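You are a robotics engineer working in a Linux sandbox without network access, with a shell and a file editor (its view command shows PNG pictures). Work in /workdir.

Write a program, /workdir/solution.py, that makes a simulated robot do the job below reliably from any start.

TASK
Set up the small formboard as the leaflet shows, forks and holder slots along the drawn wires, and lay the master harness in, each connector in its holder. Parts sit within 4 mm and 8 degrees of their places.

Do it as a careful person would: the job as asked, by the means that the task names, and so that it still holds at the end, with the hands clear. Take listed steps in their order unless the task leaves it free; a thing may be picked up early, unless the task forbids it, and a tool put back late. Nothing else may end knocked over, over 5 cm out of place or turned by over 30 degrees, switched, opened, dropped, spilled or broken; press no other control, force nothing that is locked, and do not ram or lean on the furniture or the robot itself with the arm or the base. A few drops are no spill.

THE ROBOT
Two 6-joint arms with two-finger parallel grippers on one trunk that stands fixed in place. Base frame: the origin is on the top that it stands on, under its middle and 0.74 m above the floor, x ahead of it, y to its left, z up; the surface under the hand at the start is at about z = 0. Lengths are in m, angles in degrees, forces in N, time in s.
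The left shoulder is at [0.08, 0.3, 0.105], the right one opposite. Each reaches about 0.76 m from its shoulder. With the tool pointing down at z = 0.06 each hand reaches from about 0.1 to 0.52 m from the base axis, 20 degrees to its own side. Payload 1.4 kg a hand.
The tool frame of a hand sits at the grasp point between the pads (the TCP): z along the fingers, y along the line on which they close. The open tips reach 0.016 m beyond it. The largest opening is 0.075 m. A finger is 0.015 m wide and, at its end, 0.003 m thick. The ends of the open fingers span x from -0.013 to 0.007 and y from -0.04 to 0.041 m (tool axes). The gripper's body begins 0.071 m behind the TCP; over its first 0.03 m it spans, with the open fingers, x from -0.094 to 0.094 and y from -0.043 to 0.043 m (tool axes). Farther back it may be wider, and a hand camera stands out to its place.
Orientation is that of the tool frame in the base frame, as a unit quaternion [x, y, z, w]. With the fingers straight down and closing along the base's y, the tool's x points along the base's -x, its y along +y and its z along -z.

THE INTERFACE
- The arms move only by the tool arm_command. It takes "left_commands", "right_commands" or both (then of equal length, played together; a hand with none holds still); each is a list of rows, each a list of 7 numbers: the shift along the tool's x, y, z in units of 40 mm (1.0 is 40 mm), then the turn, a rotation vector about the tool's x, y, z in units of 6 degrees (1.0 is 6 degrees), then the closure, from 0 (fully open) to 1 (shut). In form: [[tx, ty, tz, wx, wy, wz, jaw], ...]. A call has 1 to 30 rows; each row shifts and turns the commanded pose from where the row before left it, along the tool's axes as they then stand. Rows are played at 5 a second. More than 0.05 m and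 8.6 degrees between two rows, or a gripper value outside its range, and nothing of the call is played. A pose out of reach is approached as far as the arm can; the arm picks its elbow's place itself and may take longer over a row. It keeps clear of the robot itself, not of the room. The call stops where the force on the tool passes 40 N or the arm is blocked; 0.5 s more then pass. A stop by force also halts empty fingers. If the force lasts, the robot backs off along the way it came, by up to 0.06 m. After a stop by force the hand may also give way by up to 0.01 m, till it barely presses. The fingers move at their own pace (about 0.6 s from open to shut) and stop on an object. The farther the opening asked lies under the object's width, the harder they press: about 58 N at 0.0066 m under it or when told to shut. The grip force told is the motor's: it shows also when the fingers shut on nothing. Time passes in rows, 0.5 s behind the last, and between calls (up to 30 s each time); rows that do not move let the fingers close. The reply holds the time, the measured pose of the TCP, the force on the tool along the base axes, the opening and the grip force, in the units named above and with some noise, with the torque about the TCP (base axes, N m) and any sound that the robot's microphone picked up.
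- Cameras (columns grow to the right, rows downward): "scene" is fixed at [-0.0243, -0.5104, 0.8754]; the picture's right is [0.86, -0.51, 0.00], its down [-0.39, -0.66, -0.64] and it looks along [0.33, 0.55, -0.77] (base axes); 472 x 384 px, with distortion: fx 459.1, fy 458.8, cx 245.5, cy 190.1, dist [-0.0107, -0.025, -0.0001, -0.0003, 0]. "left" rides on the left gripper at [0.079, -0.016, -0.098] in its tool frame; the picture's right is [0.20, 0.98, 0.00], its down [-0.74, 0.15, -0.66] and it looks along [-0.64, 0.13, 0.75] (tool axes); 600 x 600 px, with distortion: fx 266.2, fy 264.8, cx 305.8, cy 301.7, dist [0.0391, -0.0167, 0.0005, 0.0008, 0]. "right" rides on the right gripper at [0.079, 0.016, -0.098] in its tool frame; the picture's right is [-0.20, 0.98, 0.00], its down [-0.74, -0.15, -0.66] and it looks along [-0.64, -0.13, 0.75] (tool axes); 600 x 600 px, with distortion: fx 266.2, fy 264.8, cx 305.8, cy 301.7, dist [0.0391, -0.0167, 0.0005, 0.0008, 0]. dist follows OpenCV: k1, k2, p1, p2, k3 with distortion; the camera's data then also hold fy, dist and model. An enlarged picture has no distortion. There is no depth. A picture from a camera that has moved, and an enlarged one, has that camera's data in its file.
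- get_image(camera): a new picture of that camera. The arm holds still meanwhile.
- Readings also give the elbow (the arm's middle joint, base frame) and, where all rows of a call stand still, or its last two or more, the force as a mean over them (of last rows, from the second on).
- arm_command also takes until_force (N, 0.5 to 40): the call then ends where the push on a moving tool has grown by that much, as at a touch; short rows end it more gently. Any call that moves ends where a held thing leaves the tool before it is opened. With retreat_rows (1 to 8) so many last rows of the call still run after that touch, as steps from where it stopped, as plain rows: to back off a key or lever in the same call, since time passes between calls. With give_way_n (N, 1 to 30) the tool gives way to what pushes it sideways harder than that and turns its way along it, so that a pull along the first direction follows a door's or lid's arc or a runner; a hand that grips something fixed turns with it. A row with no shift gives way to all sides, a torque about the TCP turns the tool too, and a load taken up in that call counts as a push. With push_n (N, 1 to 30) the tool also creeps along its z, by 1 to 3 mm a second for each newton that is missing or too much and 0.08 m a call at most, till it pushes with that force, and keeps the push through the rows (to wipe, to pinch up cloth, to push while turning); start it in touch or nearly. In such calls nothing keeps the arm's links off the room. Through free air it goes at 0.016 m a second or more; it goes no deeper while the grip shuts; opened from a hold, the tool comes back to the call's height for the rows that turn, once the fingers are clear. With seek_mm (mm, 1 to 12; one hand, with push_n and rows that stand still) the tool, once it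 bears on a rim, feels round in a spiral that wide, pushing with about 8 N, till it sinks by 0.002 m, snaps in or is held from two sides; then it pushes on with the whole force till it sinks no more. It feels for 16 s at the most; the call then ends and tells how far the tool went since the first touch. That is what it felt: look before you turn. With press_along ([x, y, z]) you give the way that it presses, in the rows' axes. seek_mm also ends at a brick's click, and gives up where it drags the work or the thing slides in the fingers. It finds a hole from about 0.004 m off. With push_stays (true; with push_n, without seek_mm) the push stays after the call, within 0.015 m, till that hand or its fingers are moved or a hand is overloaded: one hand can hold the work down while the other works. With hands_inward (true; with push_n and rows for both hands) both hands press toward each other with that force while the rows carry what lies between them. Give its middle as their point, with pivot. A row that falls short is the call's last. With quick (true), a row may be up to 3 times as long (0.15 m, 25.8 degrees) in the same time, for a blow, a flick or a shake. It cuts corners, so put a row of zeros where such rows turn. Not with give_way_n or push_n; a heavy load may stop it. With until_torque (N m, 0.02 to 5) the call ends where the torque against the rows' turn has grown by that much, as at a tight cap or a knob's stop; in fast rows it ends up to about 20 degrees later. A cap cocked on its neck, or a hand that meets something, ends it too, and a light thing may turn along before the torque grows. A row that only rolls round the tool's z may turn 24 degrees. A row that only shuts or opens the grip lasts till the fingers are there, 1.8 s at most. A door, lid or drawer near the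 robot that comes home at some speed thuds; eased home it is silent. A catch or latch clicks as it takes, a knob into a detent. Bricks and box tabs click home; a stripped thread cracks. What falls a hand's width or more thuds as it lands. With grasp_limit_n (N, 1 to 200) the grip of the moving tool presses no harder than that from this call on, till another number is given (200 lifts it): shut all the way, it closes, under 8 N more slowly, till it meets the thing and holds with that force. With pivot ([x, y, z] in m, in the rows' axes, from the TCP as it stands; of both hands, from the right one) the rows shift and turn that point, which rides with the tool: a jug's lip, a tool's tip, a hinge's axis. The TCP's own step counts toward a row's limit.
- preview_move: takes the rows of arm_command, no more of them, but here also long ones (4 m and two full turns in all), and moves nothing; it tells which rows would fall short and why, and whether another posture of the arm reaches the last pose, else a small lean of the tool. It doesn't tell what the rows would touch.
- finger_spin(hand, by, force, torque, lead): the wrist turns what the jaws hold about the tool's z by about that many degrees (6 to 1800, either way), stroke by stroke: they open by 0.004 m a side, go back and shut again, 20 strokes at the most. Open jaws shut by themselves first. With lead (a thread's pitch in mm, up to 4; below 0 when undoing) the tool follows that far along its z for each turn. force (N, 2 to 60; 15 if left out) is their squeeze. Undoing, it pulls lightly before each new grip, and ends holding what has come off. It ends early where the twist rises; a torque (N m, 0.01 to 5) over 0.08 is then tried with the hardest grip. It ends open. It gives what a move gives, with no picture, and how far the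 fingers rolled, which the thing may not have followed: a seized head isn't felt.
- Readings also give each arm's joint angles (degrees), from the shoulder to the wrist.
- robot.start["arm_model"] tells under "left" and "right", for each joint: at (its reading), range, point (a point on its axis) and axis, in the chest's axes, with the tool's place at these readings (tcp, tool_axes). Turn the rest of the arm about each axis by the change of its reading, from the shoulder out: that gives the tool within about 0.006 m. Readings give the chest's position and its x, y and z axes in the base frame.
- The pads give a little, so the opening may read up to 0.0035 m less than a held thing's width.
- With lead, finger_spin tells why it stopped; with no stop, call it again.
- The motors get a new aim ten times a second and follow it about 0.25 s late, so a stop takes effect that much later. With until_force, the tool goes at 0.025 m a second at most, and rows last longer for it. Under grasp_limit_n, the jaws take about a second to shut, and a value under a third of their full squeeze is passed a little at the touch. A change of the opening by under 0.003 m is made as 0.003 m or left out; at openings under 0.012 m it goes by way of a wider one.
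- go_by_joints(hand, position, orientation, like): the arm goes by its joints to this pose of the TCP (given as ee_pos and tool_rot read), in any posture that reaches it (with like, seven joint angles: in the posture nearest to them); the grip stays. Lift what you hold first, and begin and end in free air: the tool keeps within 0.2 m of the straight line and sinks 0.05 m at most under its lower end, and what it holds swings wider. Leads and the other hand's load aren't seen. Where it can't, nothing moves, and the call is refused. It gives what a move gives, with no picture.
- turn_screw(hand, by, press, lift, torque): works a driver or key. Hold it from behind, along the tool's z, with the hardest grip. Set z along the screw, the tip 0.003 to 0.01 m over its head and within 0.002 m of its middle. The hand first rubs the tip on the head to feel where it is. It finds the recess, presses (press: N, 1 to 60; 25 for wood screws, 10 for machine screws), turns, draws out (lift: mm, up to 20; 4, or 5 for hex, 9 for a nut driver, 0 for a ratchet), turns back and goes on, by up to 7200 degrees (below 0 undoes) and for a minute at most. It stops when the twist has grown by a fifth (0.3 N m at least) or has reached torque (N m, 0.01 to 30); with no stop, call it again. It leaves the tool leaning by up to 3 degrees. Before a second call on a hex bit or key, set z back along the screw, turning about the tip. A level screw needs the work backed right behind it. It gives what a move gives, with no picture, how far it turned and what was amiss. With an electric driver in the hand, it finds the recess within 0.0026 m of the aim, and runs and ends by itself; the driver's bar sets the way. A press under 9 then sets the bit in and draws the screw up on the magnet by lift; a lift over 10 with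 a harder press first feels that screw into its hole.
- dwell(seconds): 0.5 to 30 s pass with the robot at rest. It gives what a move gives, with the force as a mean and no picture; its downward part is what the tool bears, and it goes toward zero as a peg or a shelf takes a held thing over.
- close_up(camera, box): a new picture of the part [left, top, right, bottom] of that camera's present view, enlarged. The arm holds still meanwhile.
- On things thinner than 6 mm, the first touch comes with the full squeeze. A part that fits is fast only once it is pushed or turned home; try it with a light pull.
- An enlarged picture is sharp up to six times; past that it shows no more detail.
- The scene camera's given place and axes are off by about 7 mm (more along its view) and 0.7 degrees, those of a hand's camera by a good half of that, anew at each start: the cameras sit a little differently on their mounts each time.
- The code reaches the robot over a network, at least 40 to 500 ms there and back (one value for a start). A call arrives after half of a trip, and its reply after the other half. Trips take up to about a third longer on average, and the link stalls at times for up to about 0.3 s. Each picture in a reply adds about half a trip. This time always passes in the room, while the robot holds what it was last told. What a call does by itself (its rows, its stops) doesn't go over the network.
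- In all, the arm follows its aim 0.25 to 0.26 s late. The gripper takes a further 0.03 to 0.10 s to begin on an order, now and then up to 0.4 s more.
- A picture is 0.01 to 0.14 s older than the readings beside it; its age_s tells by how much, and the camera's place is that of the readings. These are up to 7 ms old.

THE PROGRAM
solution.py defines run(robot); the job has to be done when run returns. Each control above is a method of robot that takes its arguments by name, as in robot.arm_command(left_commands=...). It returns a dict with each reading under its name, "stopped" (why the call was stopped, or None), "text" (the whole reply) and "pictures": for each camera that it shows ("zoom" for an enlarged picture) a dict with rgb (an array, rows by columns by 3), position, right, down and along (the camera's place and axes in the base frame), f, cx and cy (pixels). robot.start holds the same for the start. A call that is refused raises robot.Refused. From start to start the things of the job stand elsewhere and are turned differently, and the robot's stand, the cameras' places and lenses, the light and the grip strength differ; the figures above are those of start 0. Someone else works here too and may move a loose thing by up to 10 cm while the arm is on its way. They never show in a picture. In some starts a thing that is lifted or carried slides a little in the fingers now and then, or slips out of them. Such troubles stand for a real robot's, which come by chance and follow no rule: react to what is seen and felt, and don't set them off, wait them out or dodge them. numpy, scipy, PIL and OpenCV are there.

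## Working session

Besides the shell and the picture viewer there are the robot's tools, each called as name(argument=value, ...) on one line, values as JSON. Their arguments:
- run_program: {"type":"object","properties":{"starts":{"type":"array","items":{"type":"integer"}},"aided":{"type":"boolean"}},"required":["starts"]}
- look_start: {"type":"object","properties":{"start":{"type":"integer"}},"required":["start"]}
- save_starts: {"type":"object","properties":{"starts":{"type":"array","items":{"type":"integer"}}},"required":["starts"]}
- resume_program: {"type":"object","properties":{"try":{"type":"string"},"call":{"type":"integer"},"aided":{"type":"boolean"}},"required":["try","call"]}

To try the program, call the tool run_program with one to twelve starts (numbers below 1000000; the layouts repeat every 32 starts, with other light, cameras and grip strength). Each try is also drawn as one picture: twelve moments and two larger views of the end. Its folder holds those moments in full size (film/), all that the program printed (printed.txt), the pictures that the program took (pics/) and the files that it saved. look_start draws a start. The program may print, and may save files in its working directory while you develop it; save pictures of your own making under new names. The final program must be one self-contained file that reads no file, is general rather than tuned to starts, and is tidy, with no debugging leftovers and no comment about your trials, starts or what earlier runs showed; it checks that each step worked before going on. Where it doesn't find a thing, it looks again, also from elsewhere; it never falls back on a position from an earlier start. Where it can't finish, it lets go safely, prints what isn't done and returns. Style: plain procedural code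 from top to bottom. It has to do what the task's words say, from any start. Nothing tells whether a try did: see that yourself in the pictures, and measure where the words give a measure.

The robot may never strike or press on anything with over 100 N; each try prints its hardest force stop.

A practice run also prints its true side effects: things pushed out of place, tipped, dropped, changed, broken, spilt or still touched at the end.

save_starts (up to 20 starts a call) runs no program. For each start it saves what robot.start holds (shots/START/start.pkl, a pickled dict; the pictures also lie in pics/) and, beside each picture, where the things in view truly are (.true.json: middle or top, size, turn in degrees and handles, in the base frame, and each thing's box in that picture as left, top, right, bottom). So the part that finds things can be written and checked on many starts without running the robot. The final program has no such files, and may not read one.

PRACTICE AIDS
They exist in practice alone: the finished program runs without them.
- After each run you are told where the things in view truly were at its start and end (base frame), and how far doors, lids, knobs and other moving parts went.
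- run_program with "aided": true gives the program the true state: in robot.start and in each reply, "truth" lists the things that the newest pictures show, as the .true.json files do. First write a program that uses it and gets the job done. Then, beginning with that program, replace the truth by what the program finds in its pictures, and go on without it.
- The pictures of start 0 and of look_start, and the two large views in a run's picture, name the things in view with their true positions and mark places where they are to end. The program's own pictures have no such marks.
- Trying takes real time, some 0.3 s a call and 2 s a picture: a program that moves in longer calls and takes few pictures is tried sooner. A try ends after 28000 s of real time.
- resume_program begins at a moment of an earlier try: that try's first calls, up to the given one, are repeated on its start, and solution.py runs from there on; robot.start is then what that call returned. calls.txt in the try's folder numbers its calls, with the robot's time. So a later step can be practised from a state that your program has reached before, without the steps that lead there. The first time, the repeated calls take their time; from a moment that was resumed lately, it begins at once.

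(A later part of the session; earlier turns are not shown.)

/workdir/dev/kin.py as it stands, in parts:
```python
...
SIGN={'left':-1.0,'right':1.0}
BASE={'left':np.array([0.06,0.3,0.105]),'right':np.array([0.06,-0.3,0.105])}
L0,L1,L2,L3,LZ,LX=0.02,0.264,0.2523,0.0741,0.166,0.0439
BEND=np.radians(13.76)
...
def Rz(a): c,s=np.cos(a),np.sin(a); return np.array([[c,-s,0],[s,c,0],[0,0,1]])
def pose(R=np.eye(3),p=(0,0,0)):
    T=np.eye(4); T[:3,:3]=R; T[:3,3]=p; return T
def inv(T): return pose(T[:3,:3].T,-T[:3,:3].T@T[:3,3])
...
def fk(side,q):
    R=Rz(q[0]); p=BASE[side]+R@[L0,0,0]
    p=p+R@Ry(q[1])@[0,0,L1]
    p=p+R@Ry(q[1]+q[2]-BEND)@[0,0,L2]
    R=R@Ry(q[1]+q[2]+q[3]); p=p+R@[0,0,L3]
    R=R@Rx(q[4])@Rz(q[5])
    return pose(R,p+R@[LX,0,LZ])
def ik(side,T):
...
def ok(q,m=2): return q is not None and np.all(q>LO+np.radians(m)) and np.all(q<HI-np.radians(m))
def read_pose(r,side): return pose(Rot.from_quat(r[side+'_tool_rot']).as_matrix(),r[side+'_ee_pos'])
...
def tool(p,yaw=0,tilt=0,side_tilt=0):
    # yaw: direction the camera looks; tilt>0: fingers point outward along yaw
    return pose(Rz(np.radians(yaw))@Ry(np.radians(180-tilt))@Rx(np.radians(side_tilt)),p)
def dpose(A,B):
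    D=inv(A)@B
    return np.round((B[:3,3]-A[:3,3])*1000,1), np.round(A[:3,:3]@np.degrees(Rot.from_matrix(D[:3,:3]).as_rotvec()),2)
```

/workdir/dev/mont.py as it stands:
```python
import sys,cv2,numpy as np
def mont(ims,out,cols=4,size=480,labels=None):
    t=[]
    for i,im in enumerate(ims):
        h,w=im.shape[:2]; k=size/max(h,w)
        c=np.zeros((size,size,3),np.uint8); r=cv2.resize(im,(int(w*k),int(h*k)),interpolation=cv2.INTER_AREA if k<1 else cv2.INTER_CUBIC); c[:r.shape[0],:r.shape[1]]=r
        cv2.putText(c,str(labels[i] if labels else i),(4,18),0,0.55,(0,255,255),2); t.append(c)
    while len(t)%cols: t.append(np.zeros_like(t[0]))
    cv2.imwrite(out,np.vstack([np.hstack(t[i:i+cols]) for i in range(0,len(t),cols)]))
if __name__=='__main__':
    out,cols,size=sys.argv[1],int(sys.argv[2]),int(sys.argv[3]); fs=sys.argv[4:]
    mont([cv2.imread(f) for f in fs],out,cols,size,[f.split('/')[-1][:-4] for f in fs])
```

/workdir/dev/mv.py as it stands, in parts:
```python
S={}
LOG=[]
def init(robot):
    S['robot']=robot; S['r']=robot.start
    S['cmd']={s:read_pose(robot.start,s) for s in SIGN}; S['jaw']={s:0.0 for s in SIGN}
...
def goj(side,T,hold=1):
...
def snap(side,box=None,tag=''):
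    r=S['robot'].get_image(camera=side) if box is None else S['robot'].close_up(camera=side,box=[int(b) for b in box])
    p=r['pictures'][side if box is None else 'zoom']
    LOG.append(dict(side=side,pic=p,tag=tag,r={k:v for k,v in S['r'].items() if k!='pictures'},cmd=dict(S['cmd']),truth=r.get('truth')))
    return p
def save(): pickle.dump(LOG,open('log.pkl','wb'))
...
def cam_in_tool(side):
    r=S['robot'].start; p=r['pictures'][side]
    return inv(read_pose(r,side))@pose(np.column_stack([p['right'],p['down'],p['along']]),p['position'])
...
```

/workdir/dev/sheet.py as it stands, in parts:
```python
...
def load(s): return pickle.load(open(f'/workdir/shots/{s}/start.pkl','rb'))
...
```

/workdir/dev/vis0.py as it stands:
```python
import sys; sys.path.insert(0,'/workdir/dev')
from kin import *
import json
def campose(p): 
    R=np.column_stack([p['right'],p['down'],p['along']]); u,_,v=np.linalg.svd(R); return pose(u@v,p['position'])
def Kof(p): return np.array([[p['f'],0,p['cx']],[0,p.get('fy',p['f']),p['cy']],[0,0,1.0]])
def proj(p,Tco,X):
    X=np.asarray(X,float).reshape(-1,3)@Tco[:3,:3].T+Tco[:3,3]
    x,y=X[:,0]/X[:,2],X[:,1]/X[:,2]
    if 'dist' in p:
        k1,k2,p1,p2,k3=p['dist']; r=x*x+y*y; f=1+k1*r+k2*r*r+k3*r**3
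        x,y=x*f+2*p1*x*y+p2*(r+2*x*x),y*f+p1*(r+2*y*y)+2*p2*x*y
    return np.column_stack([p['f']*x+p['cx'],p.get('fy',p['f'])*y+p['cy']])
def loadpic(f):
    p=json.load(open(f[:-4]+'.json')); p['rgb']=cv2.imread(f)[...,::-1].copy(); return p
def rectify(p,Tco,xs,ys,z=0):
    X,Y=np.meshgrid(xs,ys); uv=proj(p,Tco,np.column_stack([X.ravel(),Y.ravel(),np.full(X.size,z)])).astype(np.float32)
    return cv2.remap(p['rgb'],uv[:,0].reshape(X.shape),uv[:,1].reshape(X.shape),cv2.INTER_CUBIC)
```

View /workdir/dev/v/m.png

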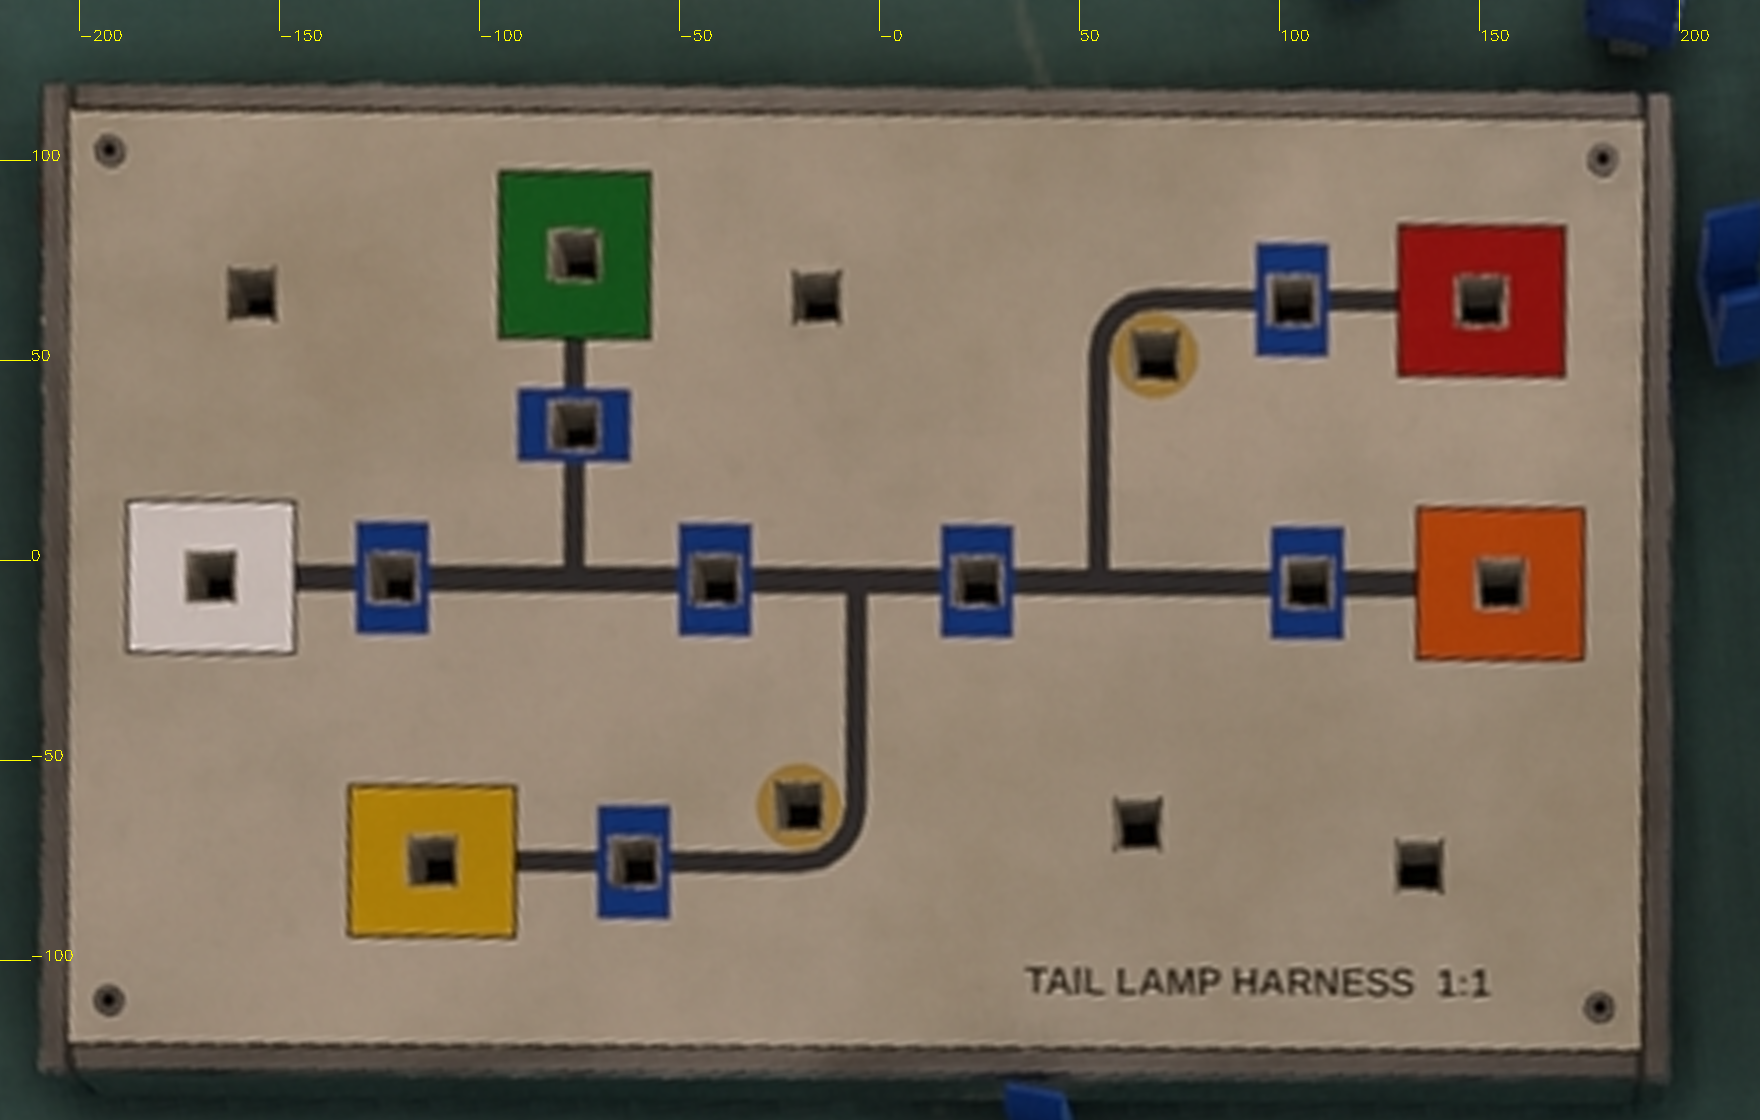

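```bash
cd /workdir; cat > dev/board0.py <<'E'
from vis0 import *
HOLD={'white':(-160,0,0),'orange':(160,0,180),'green':(-70,80,-90),'red':(155,70,180),'yellow':(-105,-70,0)}
FORK=[(-115,0,0),(-35,0,0),(30,0,0),(112,0,0),(-70,38,90),(108,70,0),(-55,-70,0)]
POST=[(74,56),(-14,-56)]
def board_edges(step=2.5,hw=21.3,hh=19.3,fw=9,fh=14,tw=3.5,bw=2.75,rx=195,ry=115):
    P=[];N=[];G=[]
    def seg(a,b,n,g):
        a,b=np.array(a,float),np.array(b,float); L=np.linalg.norm(b-a); k=max(1,int(L/step))
        for t in (np.arange(k)+.5)/k: P.append(a+(b-a)*t); N.append(n); G.append(g)
    def rect(c,w,h,yaw,g,gap):
        R=Rz(np.radians(yaw))[:2,:2]; c=np.array(c,float)
        for s in (1,-1):
            seg(c+R@[-w+1,s*h],c+R@[w-1,s*h],R@[0,s],g+'h')
            seg(c+R@[s*w,gap],c+R@[s*w,h-1],R@[s,0],g+'w'); seg(c+R@[s*w,-gap],c+R@[s*w,-h+1],R@[s,0],g+'w')
    for k,(x,y,a) in HOLD.items(): rect((x,y),hw,hh,a,k,5)
    for i,(x,y,a) in enumerate(FORK): rect((x,y),fw,fh,a,f'f{i}',5)
    for s in (1,-1):
        for a,b in [(-137,-126),(-104,-75),(-65,-46),(-24,-5),(5,19),(41,55),(65,101),(123,137)]: seg((a,s*tw),(b,s*tw),(0,s),'trunk')
        for x,a,b in [(-70,6,27),(-70,49,57),(0,-6,-46),(60,6,46)]: seg((x+s*bw,a),(x+s*bw,b),(s,0),f'v{x}')
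        for y,a,b in [(70,82,97),(70,119,132),(-70,-22,-44),(-70,-66,-82)]: seg((a,y+s*bw),(b,y+s*bw),(0,s),f'h{y}')
        for a in range(-185,190,10): seg((a,s*ry),(a+1,s*ry),(0,-s),'rimy')
        for a in range(-105,110,10): seg((s*rx,a),(s*rx,a+1),(-s,0),'rimx')
    P=np.column_stack([np.array(P)/1000,np.zeros(len(P))]); N=np.column_stack([np.array(N,float),np.zeros(len(N))])
    return P,N,np.array(G)
def expm(v): return pose(Rot.from_rotvec(v[3:]).as_matrix(),v[:3])
def search(p,T,P,N,L,gray):
    uv=proj(p,T,P); t=proj(p,T,P+np.cross([0,0,1],N)*1e-4)-uv; t/=np.linalg.norm(t,axis=1)[:,None]
    n=np.column_stack([t[:,1],-t[:,0]]); n*=np.sign(np.sum(n*(proj(p,T,P+N*1e-4)-uv),1))[:,None]
    s=np.arange(-L-1,L+1.01,0.5); g=(uv[:,None]+n[:,None]*s[None,:,None]).astype(np.float32)
    prof=cv2.remap(gray,g[...,0],g[...,1],cv2.INTER_LINEAR,borderValue=np.nan)
    d=(prof[:,2:]-prof[:,:-2]); d=np.nan_to_num(d,nan=-1)
    k=np.clip(np.argmax(d*(1-0.4*(s[1:-1]/L)**2),1),1,d.shape[1]-2); i=np.arange(len(P))
    a,b,c=d[i,k-1],d[i,k],d[i,k+1]; off=s[1:-1][k]+0.5*np.clip(0.5*(a-c)/np.minimum(a-2*b+c,-1e-6),-1,1)
    z=(P@T[2,:3]+T[2,3])
    good=(b>12)&(z>0.03)&np.isfinite(prof).all(1)
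    return uv+n*off[:,None],n,good
def fit_board(p,T,Ls=(25,18,12,8,5,3,2,2),mask=None,E=None):
    P,N,G=E or board_edges(); gray=cv2.GaussianBlur(p['rgb'].astype(np.float32).mean(2),(0,0),0.7)
    if mask is not None: gray[mask]=np.nan
    for L in Ls:
        m,n,good=search(p,T,P,N,L,gray)
        for it in range(5):
            f=lambda T:np.sum((proj(p,T,P[good])-m[good])*n[good],1)
            r=f(T); J=np.column_stack([(f(expm(np.eye(6)[j]*1e-5)@T)-r)/1e-5 for j in range(6)])
            w=1/(1+(r/(0.15*L))**2)
            T=expm(-np.linalg.solve(J.T@(J*w[:,None])+np.eye(6)*1,J.T@(w*r)))@T
    return T,r,good,m
E
cat > dev/t1.py <<'E'
from board0 import *
from mont import mont
log=[l for l in pickle.load(open('/workdir/runs/005_start12/log.pkl','rb')) if 'dist' in l['pic']]
B=pose(Rz(-np.pi/2),[0.34,0.2,0.021])
ims=[]
for l in log:
    p=l['pic']; T0=inv(campose(p))@B
    mask=np.zeros((600,600),np.uint8); cv2.fillPoly(mask,[np.array([[60,390],[225,250],[245,260],[200,440],[360,440],[360,270],[390,270],[530,470],[530,600],[60,600]])],1)
    T,r,good,m=fit_board(p,T0,mask=mask>0)
    print(good.sum(),(abs(r)<0.5).sum(),np.median(abs(r)).round(2),'cam',dpose(campose(p),B@inv(T)),'tcp',dpose(read_pose(l['r'],'left'),B@inv(T)@inv(campose(p))@read_pose(l['r'],'left'))[0])
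    im=p['rgb'][...,::-1].copy()
    for u in proj(p,T0,board_edges()[0]): 
        if abs(u).max()<2000: cv2.circle(im,tuple(u.round().astype(int)),1,(0,0,255),-1)
    for u in proj(p,T,board_edges()[0]): 
        if abs(u).max()<2000: cv2.circle(im,tuple(u.round().astype(int)),1,(0,255,0),-1)
    ims.append(im)
mont(ims,'/workdir/dev/v/m.png',4,450)
E
cd dev; python3 t1.py
```

```text
401 360 0.2 cam (array([  2.2,  -6.7, -12.9]), array([ 1.48, -3.55,  1.3 ])) tcp [ 7.7 -2.4 -7.4]
659 630 0.15 cam (array([  1.8,  -8.1, -13.5]), array([ 0.4 , -3.76,  1.35])) tcp [ 7.6 -5.5 -8. ]
524 520 0.13 cam (array([  0.1, -10.8, -13.1]), array([-0.79, -3.51,  1.28])) tcp [  5.6 -10.3  -8.3]
434 400 0.2 cam (array([ -2.1,  -8.7, -13.6]), array([-0.55, -3.72,  1.2 ])) tcp [ 4.6 -7.9 -8.2]
572 556 0.16 cam (array([-2.4,  0.1, -6.1]), array([ 0.21, -4.02,  1.42])) tcp [ 6.8  1.  -4.8]
470 425 0.16 cam (array([ 7.7, -7.4, -7.6]), array([-0.05, -3.41,  1.48])) tcp [11.5 -6.8 -6.1]
608 586 0.15 cam (array([-1.7, -0.7, -6. ]), array([-0.26, -3.97,  1.37])) tcp [ 7.  -1.  -5.1]
560 546 0.15 cam (array([  4.4, -10.2, -10.1]), array([-1.08, -3.48,  1.68])) tcp [ 7.6 -8.2 -3.8]
171 145 0.18 cam (array([  2. , -11.6,  -8.6]), array([-0.95, -3.14,  1.84])) tcp [ 5.  -8.5 -1.8]
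218 122 0.42 cam (array([  1.7, -13.1,   0.8]), array([ 3.35, -1.22,  2.94])) tcp [ 4.1 -3.4  2.1]
560 558 0.14 cam (array([  1.9,  -8.4, -13.4]), array([ 0.09, -3.7 ,  1.34])) tcp [ 7.6 -6.3 -8.1]
```

View /workdir/dev/v/m.png

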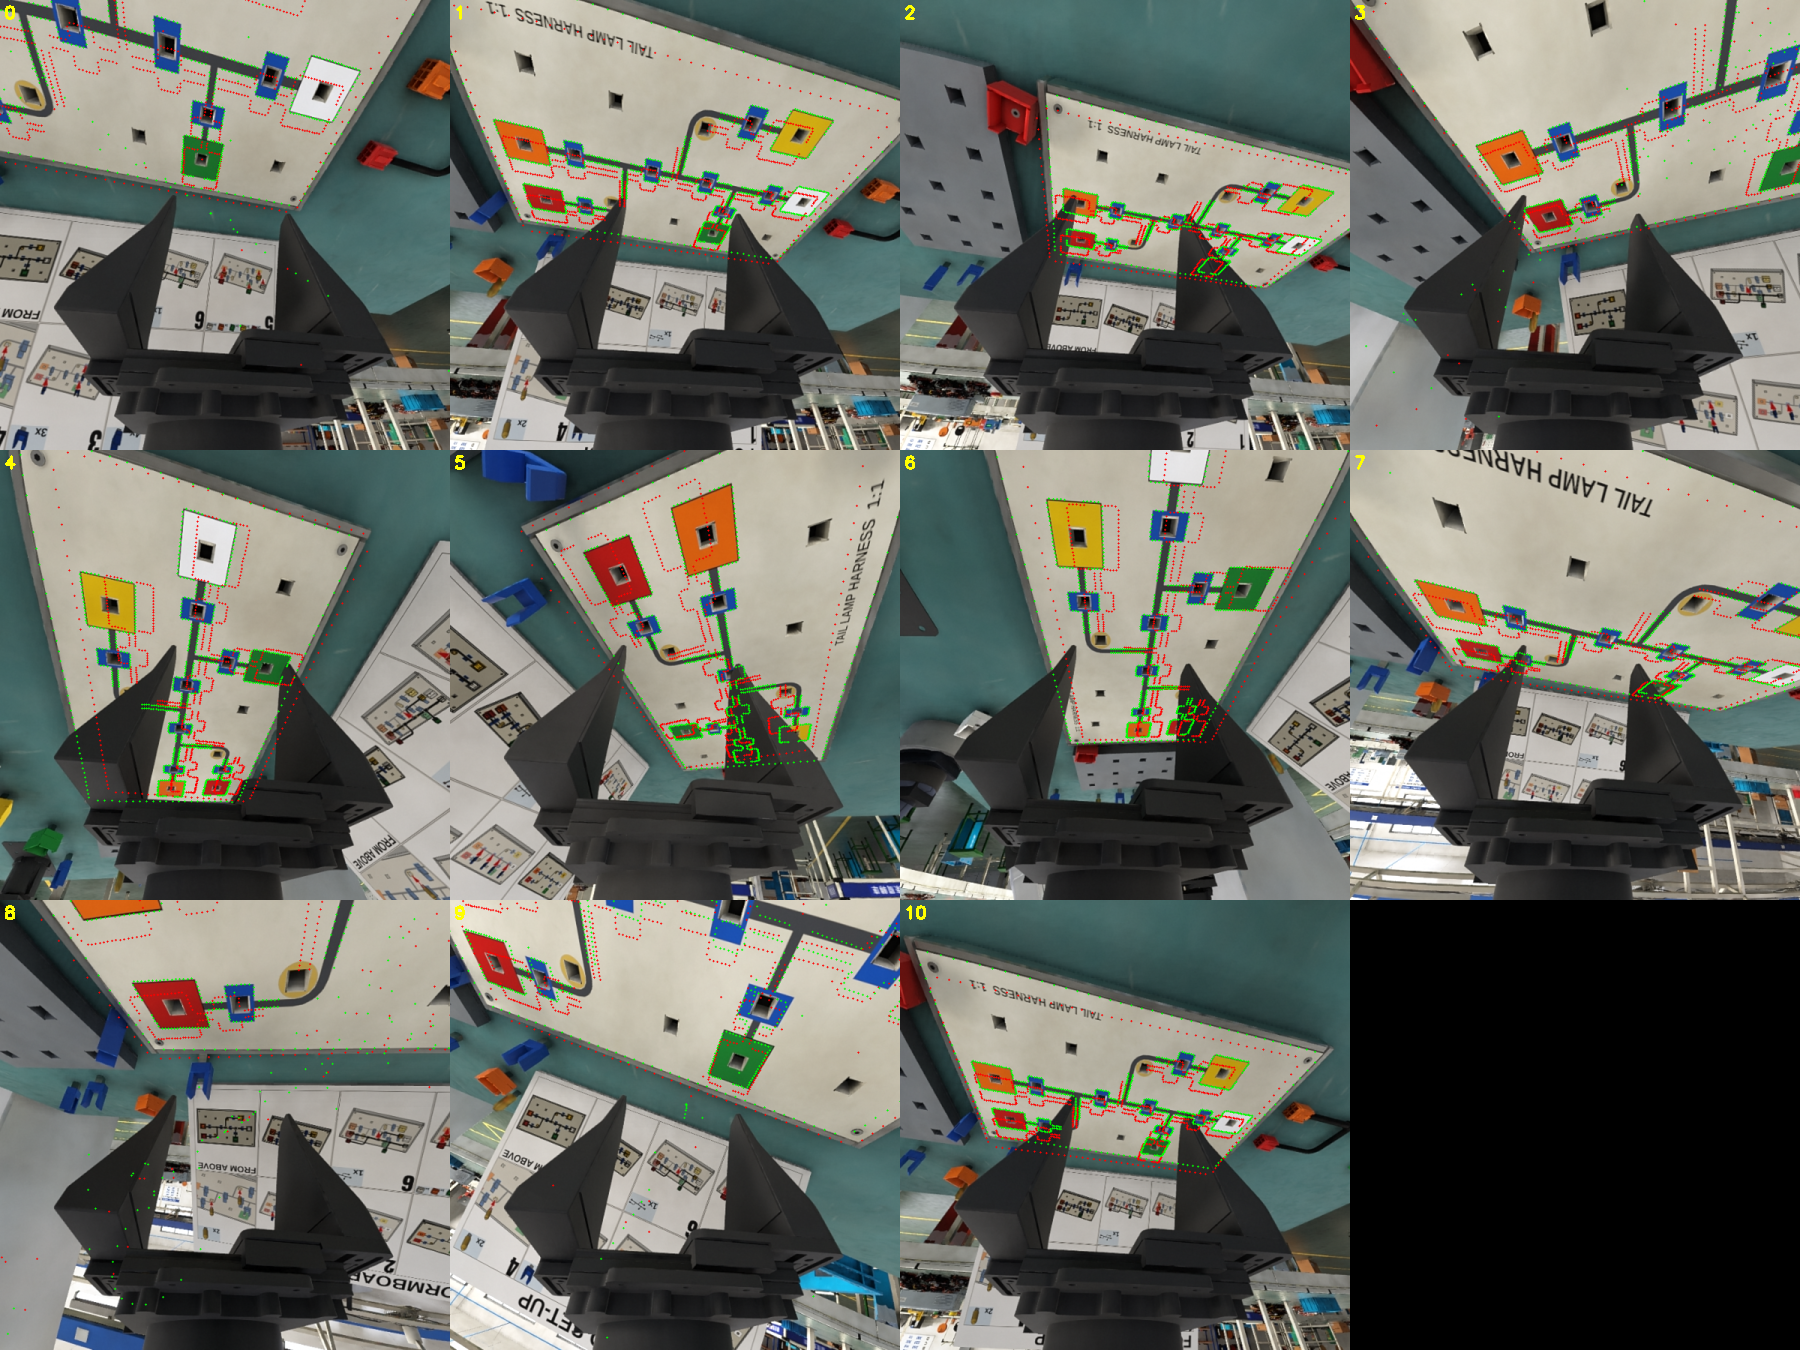

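```bash
cd /workdir; cat > dev/e3.py <<'E'
def run(robot):
    init(robot); rng=np.random.default_rng(1)
    p=robot.start['pictures']['scene']
    for side in ('right','left'):
        s=SIGN[side]; n=0
        goj(side,tool((0.3,-s*0.2,0.15),0,0))
        while n<26:
            T=tool((rng.uniform(0.25,0.42),-s*rng.uniform(-0.1,0.13),rng.uniform(0.09,0.16)),rng.uniform(-70,150)*s,rng.uniform(-20,45),rng.uniform(-25,25))
            q=ik(side,T)
            if not ok(q,4): continue
            C=T@cam_in_tool(side)
            if C[2,3]<0.13 or C[0,3]>0.47 or (T@[-0.06,0,-0.15,1])[0]>0.5: continue
            ray=C[:3,:3]@[0,-0.4,1]; hit=C[:3,3]-ray*C[2,3]/ray[2]
            if abs(hit[0]-0.34)>0.07 or abs(hit[1])>0.14: continue
            q0=ik(side,S['cmd'][side])
            if min(fk(side,q0+(q-q0)*t)[2,3] for t in np.linspace(0,1,20))<0.085 or max(fk(side,q0+(q-q0)*t)[0,3] for t in np.linspace(0,1,20))>0.46: continue
            goj(side,T,2); snap(side,None,'cal'); n+=1
            if n%5==0: snap(side,[150,20,450,320],'calz')
            if n%6==0:
                for d in ([0.01,0,0],[0,0.01,0],[0,0,0.01]):
                    goj(side,pose(p=d)@T if ok(ik(side,pose(p=d)@T)) else T,2); goj(side,T,2); snap(side,None,'rep')
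        if side=='right':
            P=np.array([0.42,-0.2,0.2]); v=p['position']-P; v/=np.linalg.norm(v)
            z=np.array([1,0.3,0.]); z-=v*(z@v); z/=np.linalg.norm(z)
            for jaw,R in [(0,np.column_stack([-v,np.cross(z,-v),z])),(0,np.column_stack([np.cross(v,z),v,z])),(1,np.column_stack([-v,np.cross(z,-v),z])),(1,np.column_stack([np.cross(-v,z),-v,z]))]:
                T=pose(R,P); S['jaw'][side]=jaw
                if not ok(ik(side,T)): print('skip',ik(side,T)); continue
                goj(side,T,4)
                for c,h in ((-0.03,33),(-0.1,70)):
                    d=(T@[-0.02,0,c,1])[:3]-p['position']; zz=d@p['along']
                    u,w=p['cx']+p['f']*d@p['right']/zz,p['cy']+p['f']*d@p['down']/zz
                    r=robot.close_up(camera='scene',box=[int(u-h),int(w-h),int(u+h),int(w+h)])
                    LOG.append(dict(side='scene',pic=r['pictures']['zoom'],tag='grip',r=S['r'],cmd=dict(S['cmd'])))
            S['jaw'][side]=0
        goj(side,tool((0.3,-s*0.35,0.15),0,0))
    save()
E
cat dev/kin.py dev/mv.py dev/e3.py > solution.py; python3 - <<'E'
import json
for s in (10,18,31,14,22):
    print(s,[t['centre'] for t in json.load(open(f'/workdir/shots/{s}/pics/000_scene.true.json'))['things'] if t['name'] in ('leaflet',)])
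E
```

```text
10 []
18 [[0.629, 0.05, 0.133]]
31 [[0.645, 0.079, 0.133]]
14 [[0.633, 0.12, 0.133]]
22 [[0.631, 0.096, 0.133]]
```

run_program(starts=[10,42,74], aided=true)

```text
start 10: the program ran to its end; ended at 289 s after 190 calls; force stops 0; side effects: none; picture: runs/007_start10/film.png
truly, at the start (base frame, m): routing fork middle [0.152, -0.227, 0.027], turned 54.0 degrees; routing fork middle [0.076, -0.439, 0.027], turned -124.0 degrees; routing fork middle [0.546, -0.246, 0.027], turned 22.0 degrees; routing fork middle [0.493, -0.123, 0.027], turned -114.0 degrees; routing fork middle [0.401, -0.218, 0.027], turned 103.0 degrees; routing fork middle [0.477, -0.193, 0.027], turned 170.0 degrees; routing fork middle [0.187, -0.045, 0.027], turned 80.0 degrees; corner post middle [0.519, -0.201, 0.027], turned -87.0 degrees; corner post middle [0.35, -0.393, 0.034], turned -90.0 degrees; connector holder middle [0.63, -0.275, 0.02], turned -112.0 degrees; connector holder middle [0.565, -0.349, 0.02], turned 119.0 degrees; connector holder middle [0.295, -0.469, 0.02], turned -28.0 degrees; connector holder middle [0.409, -0.494, 0.02], turned -4.0 degrees; connector holder middle [0.477, -0.451, 0.02], turned -167.0 degrees; master harness middle [0.349, 0.368, 0.009], turned -48.0 degrees; fixture block middle [0.35, -0.335, 0.011], turned -90.0 degrees
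truly, at the end (base frame, m): routing fork middle [0.152, -0.227, 0.027], turned 54.0 degrees; routing fork middle [0.076, -0.439, 0.027], turned -124.0 degrees; routing fork middle [0.546, -0.246, 0.027], turned 22.0 degrees; routing fork middle [0.493, -0.123, 0.027], turned -114.0 degrees; routing fork middle [0.401, -0.218, 0.027], turned 103.0 degrees; routing fork middle [0.477, -0.193, 0.027], turned 170.0 degrees; routing fork middle [0.187, -0.045, 0.027], turned 80.0 degrees; corner post middle [0.519, -0.201, 0.027], turned -87.0 degrees; corner post middle [0.35, -0.393, 0.034], turned -90.0 degrees; connector holder middle [0.63, -0.275, 0.02], turned -112.0 degrees; connector holder middle [0.565, -0.349, 0.02], turned 119.0 degrees; connector holder middle [0.295, -0.469, 0.02], turned -28.0 degrees; connector holder middle [0.409, -0.494, 0.02], turned -4.0 degrees; connector holder middle [0.477, -0.451, 0.02], turned -167.0 degrees; master harness middle [0.349, 0.368, 0.009], turned -48.0 degrees; fixture block middle [0.35, -0.335, 0.011], turned -90.0 degrees
skip [ 0.22676239  0.02045621  2.90387935 -1.77093306 -0.1408104  -0.15695274]
skip [ 0.01000457  0.32153517  2.81715478 -2.00736036 -0.33812246  1.50639097]
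skip [ 0.22676239  0.02045621  2.90387935 -1.77093306 -0.1408104  -0.15695274]
skip [ 0.38939548  0.42287454  2.85176261 -2.11686412  0.00805781 -1.79343629]

start 42: the program ran to its end; ended at 268 s after 199 calls; force stops 0; side effects: none; picture: runs/007_start42/film.png
truly, at the start (base frame, m): routing fork middle [0.152, -0.227, 0.027], turned 54.0 degrees; routing fork middle [0.076, -0.439, 0.027], turned -124.0 degrees; routing fork middle [0.546, -0.246, 0.027], turned 22.0 degrees; routing fork middle [0.493, -0.123, 0.027], turned -114.0 degrees; routing fork middle [0.401, -0.218, 0.027], turned 103.0 degrees; routing fork middle [0.477, -0.193, 0.027], turned 170.0 degrees; routing fork middle [0.187, -0.045, 0.027], turned 80.0 degrees; corner post middle [0.519, -0.201, 0.027], turned -87.0 degrees; corner post middle [0.35, -0.393, 0.034], turned -90.0 degrees; connector holder middle [0.63, -0.275, 0.02], turned -112.0 degrees; connector holder middle [0.565, -0.349, 0.02], turned 119.0 degrees; connector holder middle [0.295, -0.469, 0.02], turned -28.0 degrees; connector holder middle [0.409, -0.494, 0.02], turned -4.0 degrees; connector holder middle [0.477, -0.451, 0.02], turned -167.0 degrees; master harness middle [0.349, 0.368, 0.009], turned -48.0 degrees; fixture block middle [0.35, -0.335, 0.011], turned -90.0 degrees
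truly, at the end (base frame, m): routing fork middle [0.152, -0.227, 0.027], turned 54.0 degrees; routing fork middle [0.076, -0.439, 0.027], turned -124.0 degrees; routing fork middle [0.546, -0.246, 0.027], turned 22.0 degrees; routing fork middle [0.493, -0.123, 0.027], turned -114.0 degrees; routing fork middle [0.401, -0.218, 0.027], turned 103.0 degrees; routing fork middle [0.477, -0.193, 0.027], turned 170.0 degrees; routing fork middle [0.187, -0.045, 0.027], turned 80.0 degrees; corner post middle [0.519, -0.201, 0.027], turned -87.0 degrees; corner post middle [0.35, -0.393, 0.034], turned -90.0 degrees; connector holder middle [0.63, -0.275, 0.02], turned -112.0 degrees; connector holder middle [0.565, -0.349, 0.02], turned 119.0 degrees; connector holder middle [0.295, -0.469, 0.02], turned -28.0 degrees; connector holder middle [0.409, -0.494, 0.02], turned -4.0 degrees; connector holder middle [0.477, -0.451, 0.02], turned -167.0 degrees; master harness middle [0.349, 0.368, 0.009], turned -48.0 degrees; fixture block middle [0.35, -0.335, 0.011], turned -90.0 degrees
skip [ 0.19564411  0.23491264  2.89409183 -1.7696209  -0.34125302 -2.41616914]

start 74: the program ran to its end; ended at 351 s after 199 calls; force stops 0; side effects: none; picture: runs/007_start74/film.png
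truly, at the start (base frame, m): routing fork middle [0.152, -0.227, 0.027], turned 54.0 degrees; routing fork middle [0.076, -0.439, 0.027], turned -124.0 degrees; routing fork middle [0.546, -0.246, 0.027], turned 22.0 degrees; routing fork middle [0.493, -0.123, 0.027], turned -114.0 degrees; routing fork middle [0.401, -0.218, 0.027], turned 103.0 degrees; routing fork middle [0.477, -0.193, 0.027], turned 170.0 degrees; routing fork middle [0.187, -0.045, 0.027], turned 80.0 degrees; corner post middle [0.519, -0.201, 0.027], turned -87.0 degrees; corner post middle [0.35, -0.393, 0.034], turned -90.0 degrees; connector holder middle [0.63, -0.275, 0.02], turned -112.0 degrees; connector holder middle [0.565, -0.349, 0.02], turned 119.0 degrees; connector holder middle [0.295, -0.469, 0.02], turned -28.0 degrees; connector holder middle [0.409, -0.494, 0.02], turned -4.0 degrees; connector holder middle [0.477, -0.451, 0.02], turned -167.0 degrees; master harness middle [0.349, 0.368, 0.009], turned -48.0 degrees; fixture block middle [0.35, -0.335, 0.011], turned -90.0 degrees
truly, at the end (base frame, m): routing fork middle [0.152, -0.227, 0.027], turned 54.0 degrees; routing fork middle [0.076, -0.439, 0.027], turned -124.0 degrees; routing fork middle [0.546, -0.246, 0.027], turned 22.0 degrees; routing fork middle [0.493, -0.123, 0.027], turned -114.0 degrees; routing fork middle [0.401, -0.218, 0.027], turned 103.0 degrees; routing fork middle [0.477, -0.193, 0.027], turned 170.0 degrees; routing fork middle [0.187, -0.045, 0.027], turned 80.0 degrees; corner post middle [0.519, -0.201, 0.027], turned -87.0 degrees; corner post middle [0.35, -0.393, 0.034], turned -90.0 degrees; connector holder middle [0.63, -0.275, 0.02], turned -112.0 degrees; connector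 holder middle [0.565, -0.349, 0.02], turned 119.0 degrees; connector holder middle [0.295, -0.469, 0.02], turned -28.0 degrees; connector holder middle [0.409, -0.494, 0.02], turned -4.0 degrees; connector holder middle [0.477, -0.451, 0.02], turned -167.0 degrees; master harness middle [0.349, 0.368, 0.009], turned -48.0 degrees; fixture block middle [0.35, -0.335, 0.011], turned -90.0 degrees
skip [ 0.02549166  0.22882712  2.83492195 -1.67088571 -0.680144   -2.73154155]
```

```bash
cd /workdir; ls -d runs/*
```

```text
runs/002_start1
runs/004_start10
runs/005_start12
runs/006_start12
runs/007_start10
runs/007_start42
runs/007_start74
```

```bash
cd /workdir/dev; python3 - <<'E'
s=open('board0.py').read()
s=s.replace("    good=(b>12)&(z>0.03)&np.isfinite(prof).all(1)","    X=P@T[:3,:3].T+T[:3,3]\n    good=(b>12)&(z>0.03)&np.isfinite(prof).all(1)&(np.hypot(X[:,0],X[:,1])<1.7*z)")
open('board0.py','w').write(s)
E
cat > t2.py <<'E'
from board0 import *
import sys
B=pose(Rz(-np.pi/2),[0.34,0.0,0.021])
MASK=np.zeros((600,600),np.uint8); cv2.fillPoly(MASK,[np.array([[60,390],[215,250],[255,260],[230,440],[350,440],[350,270],[400,270],[540,470],[540,600],[60,600]])],1)
out=[]
for run in ('007_start10','007_start42','007_start74'):
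  log=pickle.load(open(f'/workdir/runs/{run}/log.pkl','rb'))
  last={}
  for l in log:
    if l['tag'] not in('cal','rep','calz'): continue
    p=l['pic']; T0=inv(campose(p))@B; best=None
    rng=np.random.default_rng(0)
    if l['tag']!='cal': inits=[T0@last[l['side']]]
    else: inits=[T0]+([T0@last[l['side']]] if l['side'] in last else [])+[expm(np.r_[0,0,0,rng.normal(0,0.04,3)])@T0 for i in range(12)]
    for Ti in inits:
        try: T,r,good,m=fit_board(p,Ti,mask=MASK>0 if 'dist' in p else None)
        except Exception: continue
        sc=(abs(r)<0.5).sum()
        if best is None or sc>best[0]: best=(sc,T,r,good,m)
        if sc>0.85*len(r) and sc>100: break
    sc,T,r,good,m=best
    if sc>0.7*len(r): last[l['side']]=inv(T0)@T
    out.append(dict(run=run,side=l['side'],tag=l['tag'],T=T,r=r,good=good,m=m,read=l['r'],cmd=l['cmd'][l['side']],pic={k:v for k,v in p.items() if k!='rgb'},ok=sc>0.7*len(r) and sc>100))
  print(run,[ (o['ok']) for o in out if o['run']==run].count(False))
pickle.dump(out,open('cal.pkl','wb'))
E
time python3 t2.py
cat > t3.py <<'E'
from board0 import *
out=[o for o in pickle.load(open('cal.pkl','rb')) if o['ok']]
P,N,G=board_edges()
# residuals per edge group in mm
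import collections
acc=collections.defaultdict(list)
for o in out:
    p=o['pic'];g=o['good']; uv=proj(p,o['T'],P[g]); d=proj(p,o['T'],P[g]+N[g]*1e-3)-uv
    t=proj(p,o['T'],P[g]+np.cross([0,0,1],N[g])*1e-4)-uv; t/=np.linalg.norm(t,axis=1)[:,None]; n=np.column_stack([t[:,1],-t[:,0]])
    sc=np.abs(np.sum(d*n,1))
    for gi,nn,r,s in zip(G[g],N[g],o['r'],sc):
        if abs(r)<2 and s>1.2: acc[(gi,tuple(np.round(nn[:2]).astype(int).tolist()))].append(-r/s)
cur=None
for k in sorted(acc):
    if k[0]!=cur: print(); print(k[0],end=' '); cur=k[0]
    print(k[1],round(np.median(acc[k]),2),end=' ')
print()
for a,b in zip(out[:-1],out[1:]):
    if b['tag']=='calz' and a['tag']=='cal': print('zoom',dpose(np.eye(4),a['T']@inv(b['T'])),b['pic']['f'],b['pic']['cx'],b['pic']['cy'])
E
python3 t3.py | cut -c1-150 | head -70
```

```text
007_start10 3
007_start42 6
007_start74 1

f0h (0, -1) -0.14 (0, 1) -0.12 
f0w (-1, 0) 0.03 (1, 0) -0.01 
f1h (0, -1) -0.14 (0, 1) -0.12 
f1w (-1, 0) 0.0 (1, 0) -0.02 
f2h (0, -1) -0.14 (0, 1) -0.13 
f2w (-1, 0) -0.09 (1, 0) -0.17 
f3h (0, -1) -0.1 (0, 1) -0.15 
f3w (-1, 0) 0.05 (1, 0) -0.06 
f4h (-1, 0) -0.0 (1, 0) -0.08 
f4w (0, -1) -0.04 (0, 1) 0.08 
f5h (0, -1) -0.15 (0, 1) 0.03 
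f5w (-1, 0) -0.03 (1, 0) -0.06 
f6h (0, -1) 0.02 (0, 1) -0.07 
f6w (-1, 0) -0.01 (1, 0) -0.07 
greenh (-1, 0) -0.23 (1, 0) -0.19 
greenw (0, -1) -0.42 (0, 1) -0.14 
h-70 (0, -1) -0.15 (0, 1) -0.07 
h70 (0, -1) -0.13 (0, 1) -0.13 
orangeh (0, -1) -0.02 (0, 1) -0.1 
orangew (-1, 0) -0.07 (1, 0) -0.15 
redh (0, -1) -0.37 (0, 1) -0.15 
redw (-1, 0) -0.27 (1, 0) -0.2 
rimx (-1, 0) -0.01 (1, 0) 0.0 
rimy (0, -1) -0.01 (0, 1) -0.05 
trunk (0, -1) -0.11 (0, 1) -0.31 
v-70 (-1, 0) -0.16 (1, 0) -0.1 
v0 (-1, 0) -0.21 (1, 0) -0.08 
v60 (-1, 0) -0.21 (1, 0) -0.07 
whiteh (0, -1) 0.12 (0, 1) 0.24 
whitew (-1, 0) 0.32 (1, 0) 0.13 
yellowh (0, -1) -0.07 (0, 1) -0.14 
yelloww (-1, 0) -0.1 (1, 0) -0.15 
zoom (array([-0.1, -0.2,  0.2]), array([ 0.01, -0.  ,  0.  ])) 538.1 311.7 562.2
zoom (array([ 0.1, -0.1,  0.2]), array([ 0.03, -0.08,  0.04])) 538.1 311.7 562.2
zoom (array([-0.3, -0.3,  0.1]), array([-0.03,  0.02,  0.02])) 538.1 311.7 562.2
zoom (array([-0.3, -0.4,  0.1]), array([-0.03,  0.03,  0.03])) 538.1 311.7 562.2
zoom (array([-0.2, -0.2,  0.1]), array([0.01, 0.01, 0.02])) 538.1 311.7 562.2
zoom (array([-0. , -0.3,  0.3]), array([-0.01, -0.04,  0.01])) 538.1 311.7 562.2
zoom (array([-0.3,  0.2, -0.1]), array([ 0.07,  0.03, -0.01])) 538.1 311.7 562.2
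zoom (array([0.1, 0.1, 0.1]), array([ 0.1 , -0.05, -0.02])) 538.1 311.7 562.2
zoom (array([-0.5, -0.4,  0.1]), array([-0.04,  0.09,  0.04])) 538.1 311.7 562.2
zoom (array([-0.1, -0.4, -0.1]), array([-0.06, -0.01,  0.  ])) 538.1 311.7 562.2
zoom (array([-0.3, -0.3, -0.1]), array([-0.04, -0.  ,  0.07])) 538.1 311.7 562.2
zoom (array([ 0.1, -0.2,  0.1]), array([-0.01, -0.06, -0.  ])) 538.1 311.7 562.2
zoom (array([-0.1, -0.2,  0.1]), array([ 0.01, -0.  , -0.02])) 538.1 311.7 562.2
zoom (array([-0.3, -0.2,  0.1]), array([0.  , 0.04, 0.02])) 538.1 311.7 562.2
zoom (array([ 0.1, -0.2, -0.1]), array([ 0.  , -0.06, -0.02])) 538.1 311.7 562.2
zoom (array([-0. , -0.2, -0. ]), array([-0.  , -0.01, -0.03])) 538.1 311.7 562.2
zoom (array([-0.1,  0.3,  0.2]), array([ 0.11, -0.06,  0.07])) 538.1 311.7 562.2
zoom (array([-0.1, -0.1,  0.2]), array([ 0.04, -0.03,  0.01])) 538.1 311.7 562.2
zoom (array([-0.2, -0.2,  0.1]), array([-0.01,  0.02,  0.  ])) 538.1 311.7 562.2
zoom (array([-0.1, -0.3,  0. ]), array([-0.03,  0.  , -0.01])) 538.1 311.7 562.2
real	0m23.290s
user	0m23.038s
sys	0m0.225s
```

```bash
cd /workdir/dev; cat > t4.py <<'E'
from board0 import *
from scipy.optimize import least_squares
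out=[o for o in pickle.load(open('cal.pkl','rb')) if o['ok'] and o['tag']!='calz']
def grav(q):
    # horizontal lever arms of tool mass about joints 2..5
    a1,a2,a3=q[1],q[1]+q[2]-BEND,q[1]+q[2]+q[3]
    t5=np.cos(a3)*0  
    l_tool=np.sin(a3)*(0.074+0.06*np.cos(q[4]))
    t4=0.9*l_tool
    t3=t4+(0.9+0.5+0.4)*L2*np.sin(a2)
    t2=t3+(0.9+0.5+0.8+0.7)*L1*np.sin(a1)
    t5=0.9*0.06*np.sin(q[4])*(-np.cos(a3))*-1
    return np.array([0,t2,t3,t4,t5,0])*9.81
for run in ('007_start10','007_start42','007_start74'):
    O=[o for o in out if o['run']==run]
    for o in O:
        s=o['side']; o['Tr']=read_pose(o['read'],s); o['q']=ik(s,o['Tr']); o['C']=inv(o['Tr'])@campose(o['pic']); o['e']=ik(s,o['cmd'])-o['q']
    C={s:[o for o in O if o['side']==s][0]['C'] for s in SIGN}
    for mode in ('off','grav','back','scale','tilt'):
        def res(x,raw=False):
            B=pose(Rz(-np.pi/2+x[2]),[0.34+x[0],x[1],0.021+x[3]]); R=[]
            for o in O:
                s=o['side']; y=x[4:40] if s=='left' else x[40:76]
                dq=y[:6].copy()
                if mode!='off': dq+=y[12:18]*grav(o['q'])
                if mode in('back','scale','tilt'): dq+=y[18:24]*np.tanh(o['e']/0.002)
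                if mode in('scale','tilt'): dq+=y[24:30]*(o['q']-np.radians([0,30,80,60,0,0]))
                T=fk(s,o['q']+dq)@C[s]@expm(y[6:12])
                if mode=='tilt': T=pose(p=BASE[s])@expm(y[30:36])@pose(p=-BASE[s])@T
                D=inv(T)@B@inv(o['T'])
                D=pose(p=[0,0,-0.15])@D@pose(p=[0,0,0.15])
                R.append(np.r_[D[:3,3]*1000,np.degrees(Rot.from_matrix(D[:3,:3]).as_rotvec())*3])
            if raw: return np.array(R)
            return np.r_[np.ravel(R),x/0.03*0.3]
        x=least_squares(res,np.zeros(76),loss='soft_l1').x; R=res(x,True)
        print(run,mode,'rms',np.round(R.std(0)/[1,1,1,3,3,3],2),'max',abs(R[:,:3]).max().round(1),'board',np.round(x[:4]*[1000,1000,57.3,1000],1))
        if mode in('back','tilt'):
          for y in (x[4:40],x[40:76]): print('   off',np.degrees(y[:6]).round(2),'cam',(y[6:9]*1000).round(1),np.degrees(y[9:12]).round(2),'g',np.degrees(y[13:17]).round(2),'bl',np.degrees(y[18:24]).round(2),'sc',y[24:30].round(3) if mode=='tilt' else '',np.r_[y[30:33]*1000,np.degrees(y[33:36])].round(1) if mode=='tilt' else '')
E
time python3 t4.py
```

```text
007_start10 off rms [0.66 0.68 0.85 0.18 0.16 0.18] max 3.0 board [-6.5 -9.6 -2.5  2.3]
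007_start10 grav rms [0.64 0.62 0.83 0.18 0.16 0.17] max 2.7 board [-5.8 -9.6 -2.5  2.1]
007_start10 back rms [0.65 0.62 0.8  0.18 0.15 0.17] max 2.7 board [-5.9 -9.8 -2.5  2.1]
   off [-3.46  0.31 -0.16 -4.37 -3.23  1.69] cam [ 5.2 -3.6 -0.1] [-0.33 -1.25  1.06] g [-0.01  0.04  0.22  0.16] bl [ 0.03  0.04  0.04  0.05  0.06 -0.01] sc  
   off [-1.59  0.31 -1.16  1.35  2.48  0.33] cam [ 0.5  1.1 -5.2] [-0.4  -0.43  0.06] g [ 0.03  0.37  0.1  -0.19] bl [ 0.02 -0.06 -0.05  0.03  0.05  0.01] sc  
007_start10 scale rms [0.55 0.53 0.65 0.16 0.16 0.19] max 1.9 board [-4.8 -8.9 -2.4  2.4]
007_start10 tilt rms [0.47 0.33 0.41 0.08 0.11 0.09] max 1.2 board [-5.5  0.9 -0.2  4.2]
   off [-0.48 -0.2   0.39 -3.87 -2.76  1.71] cam [ 5.3 -3.5  0.2] [-0.43 -1.28  1.05] g [ 0.06 -0.    0.49 -0.49] bl [ 0.03  0.01 -0.01  0.    0.09  0.01] sc [-0.001 -0.001 -0.     0.    -0.013 -0.   ] [-9.4 -3.8 -1.2 -0.3 -1.  -0.5]
   off [0.21 0.62 0.58 2.14 1.9  0.26] cam [-0.1  1.  -5. ] [-0.49 -0.28  0.11] g [ 0.01 -0.    0.76  1.54] bl [ 0.01  0.   -0.    0.    0.07  0.01] sc [ 0.     0.006  0.002  0.002  0.003 -0.001] [15.   2.9 -3.   0.2 -1.2  0.2]
007_start42 off rms [0.71 0.75 0.91 0.17 0.18 0.18] max 2.6 board [-6.3 -9.7 -2.5  2.1]
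007_start42 grav rms [0.62 0.71 0.86 0.18 0.17 0.17] max 2.2 board [-5.6 -9.5 -2.5  2.3]
007_start42 back rms [0.61 0.7  0.84 0.18 0.16 0.17] max 2.1 board [-5.8 -9.7 -2.5  2.1]
   off [-3.44  0.26 -0.72 -4.31 -3.24  1.71] cam [ 2.6  0.4 -2.2] [ 0.2  -1.34  1.02] g [-0.01  0.16  0.16  0.04] bl [ 0.01  0.06  0.04  0.05 -0.03  0.01] sc  
   off [-1.7   0.34 -1.12  1.47  2.43  0.57] cam [ 1.1 -3.4  6.2] [-0.02 -0.4   0.4 ] g [ 0.02  0.35  0.01 -0.63] bl [ 0.02  0.05 -0.01  0.02  0.02  0.01] sc  
007_start42 scale rms [0.55 0.6  0.68 0.16 0.17 0.17] max 2.0 board [-5.1 -9.2 -2.5  2.1]
007_start42 tilt rms [0.52 0.43 0.43 0.12 0.11 0.09] max 1.8 board [-5.6  0.8 -0.2  3.9]
   off [-0.51  0.42 -0.31 -3.8  -2.75  1.71] cam [ 2.7  0.8 -2.3] [ 0.12 -1.36  1.01] g [-0.03  0.13  0.4   0.27] bl [-0.03  0.    0.01  0.02 -0.03  0.  ] sc [-0.002  0.009 -0.    -0.    -0.004 -0.   ] [-9.3 -3.5 -1.7 -0.1 -0.9 -0.5]
   off [0.3  0.89 0.28 1.91 1.88 0.57] cam [ 0.4 -3.2  6.1] [-0.13 -0.24  0.54] g [ 0.01  0.09  0.9  -0.74] bl [-0.07 -0.01  0.01  0.01 -0.01 -0.03] sc [-0.004  0.006  0.003  0.007 -0.018 -0.   ] [14.9  2.6 -2.2  0.4 -1.4  0.3]
007_start74 off rms [0.82 0.7  0.89 0.17 0.18 0.18] max 2.6 board [-6.2 -9.6 -2.5  1.3]
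007_start74 grav rms [0.76 0.63 0.87 0.19 0.16 0.18] max 2.4 board [-5.5 -8.7 -2.4  1.7]
007_start74 back rms [0.67 0.61 0.85 0.18 0.16 0.17] max 2.3 board [-5.4 -9.1 -2.4  1.1]
   off [-3.29  0.15 -0.87 -4.58 -3.2   1.68] cam [2.9 1.3 5.7] [-0.12 -1.04  1.25] g [0.01 0.23 0.1  0.17] bl [-0.12 -0.09 -0.03  0.05  0.   -0.09] sc  
   off [-1.7   0.63 -0.99  1.4   2.42  0.34] cam [-4.8 -0.1 -7.1] [-0.42 -0.04  0.46] g [ 0.    0.31 -0.02 -0.59] bl [-0.04  0.01 -0.03 -0.01  0.03  0.  ] sc  
007_start74 scale rms [0.58 0.54 0.72 0.14 0.16 0.18] max 2.7 board [-4.5 -8.2 -2.4 -0.7]
007_start74 tilt rms [0.54 0.38 0.42 0.07 0.09 0.08] max 1.5 board [-5.6  0.7 -0.2  4.2]
   off [-0.42 -0.55  0.31 -4.05 -2.81  1.69] cam [3.1 1.5 5.7] [-0.2  -1.08  1.22] g [0.09 0.03 0.6  0.91] bl [-0.08 -0.04 -0.    0.01 -0.   -0.05] sc [ 0.002 -0.005 -0.     0.003  0.002 -0.   ] [-9.4 -3.7 -0.7 -0.2 -0.8 -0.4]
   off [ 0.2  -0.05  0.56  2.28  1.84  0.35] cam [-5.6  0.5 -7.7] [-0.5   0.11  0.62] g [ 0.1  -0.01  0.64  0.53] bl [-0.03 -0.02  0.    0.   -0.    0.02] sc [-0.001 -0.005  0.002  0.001 -0.005 -0.   ] [15.1  3.  -3.5  0.2 -1.3  0.2]
real	2m57.112s
user	3m21.405s
sys	0m0.203s
```

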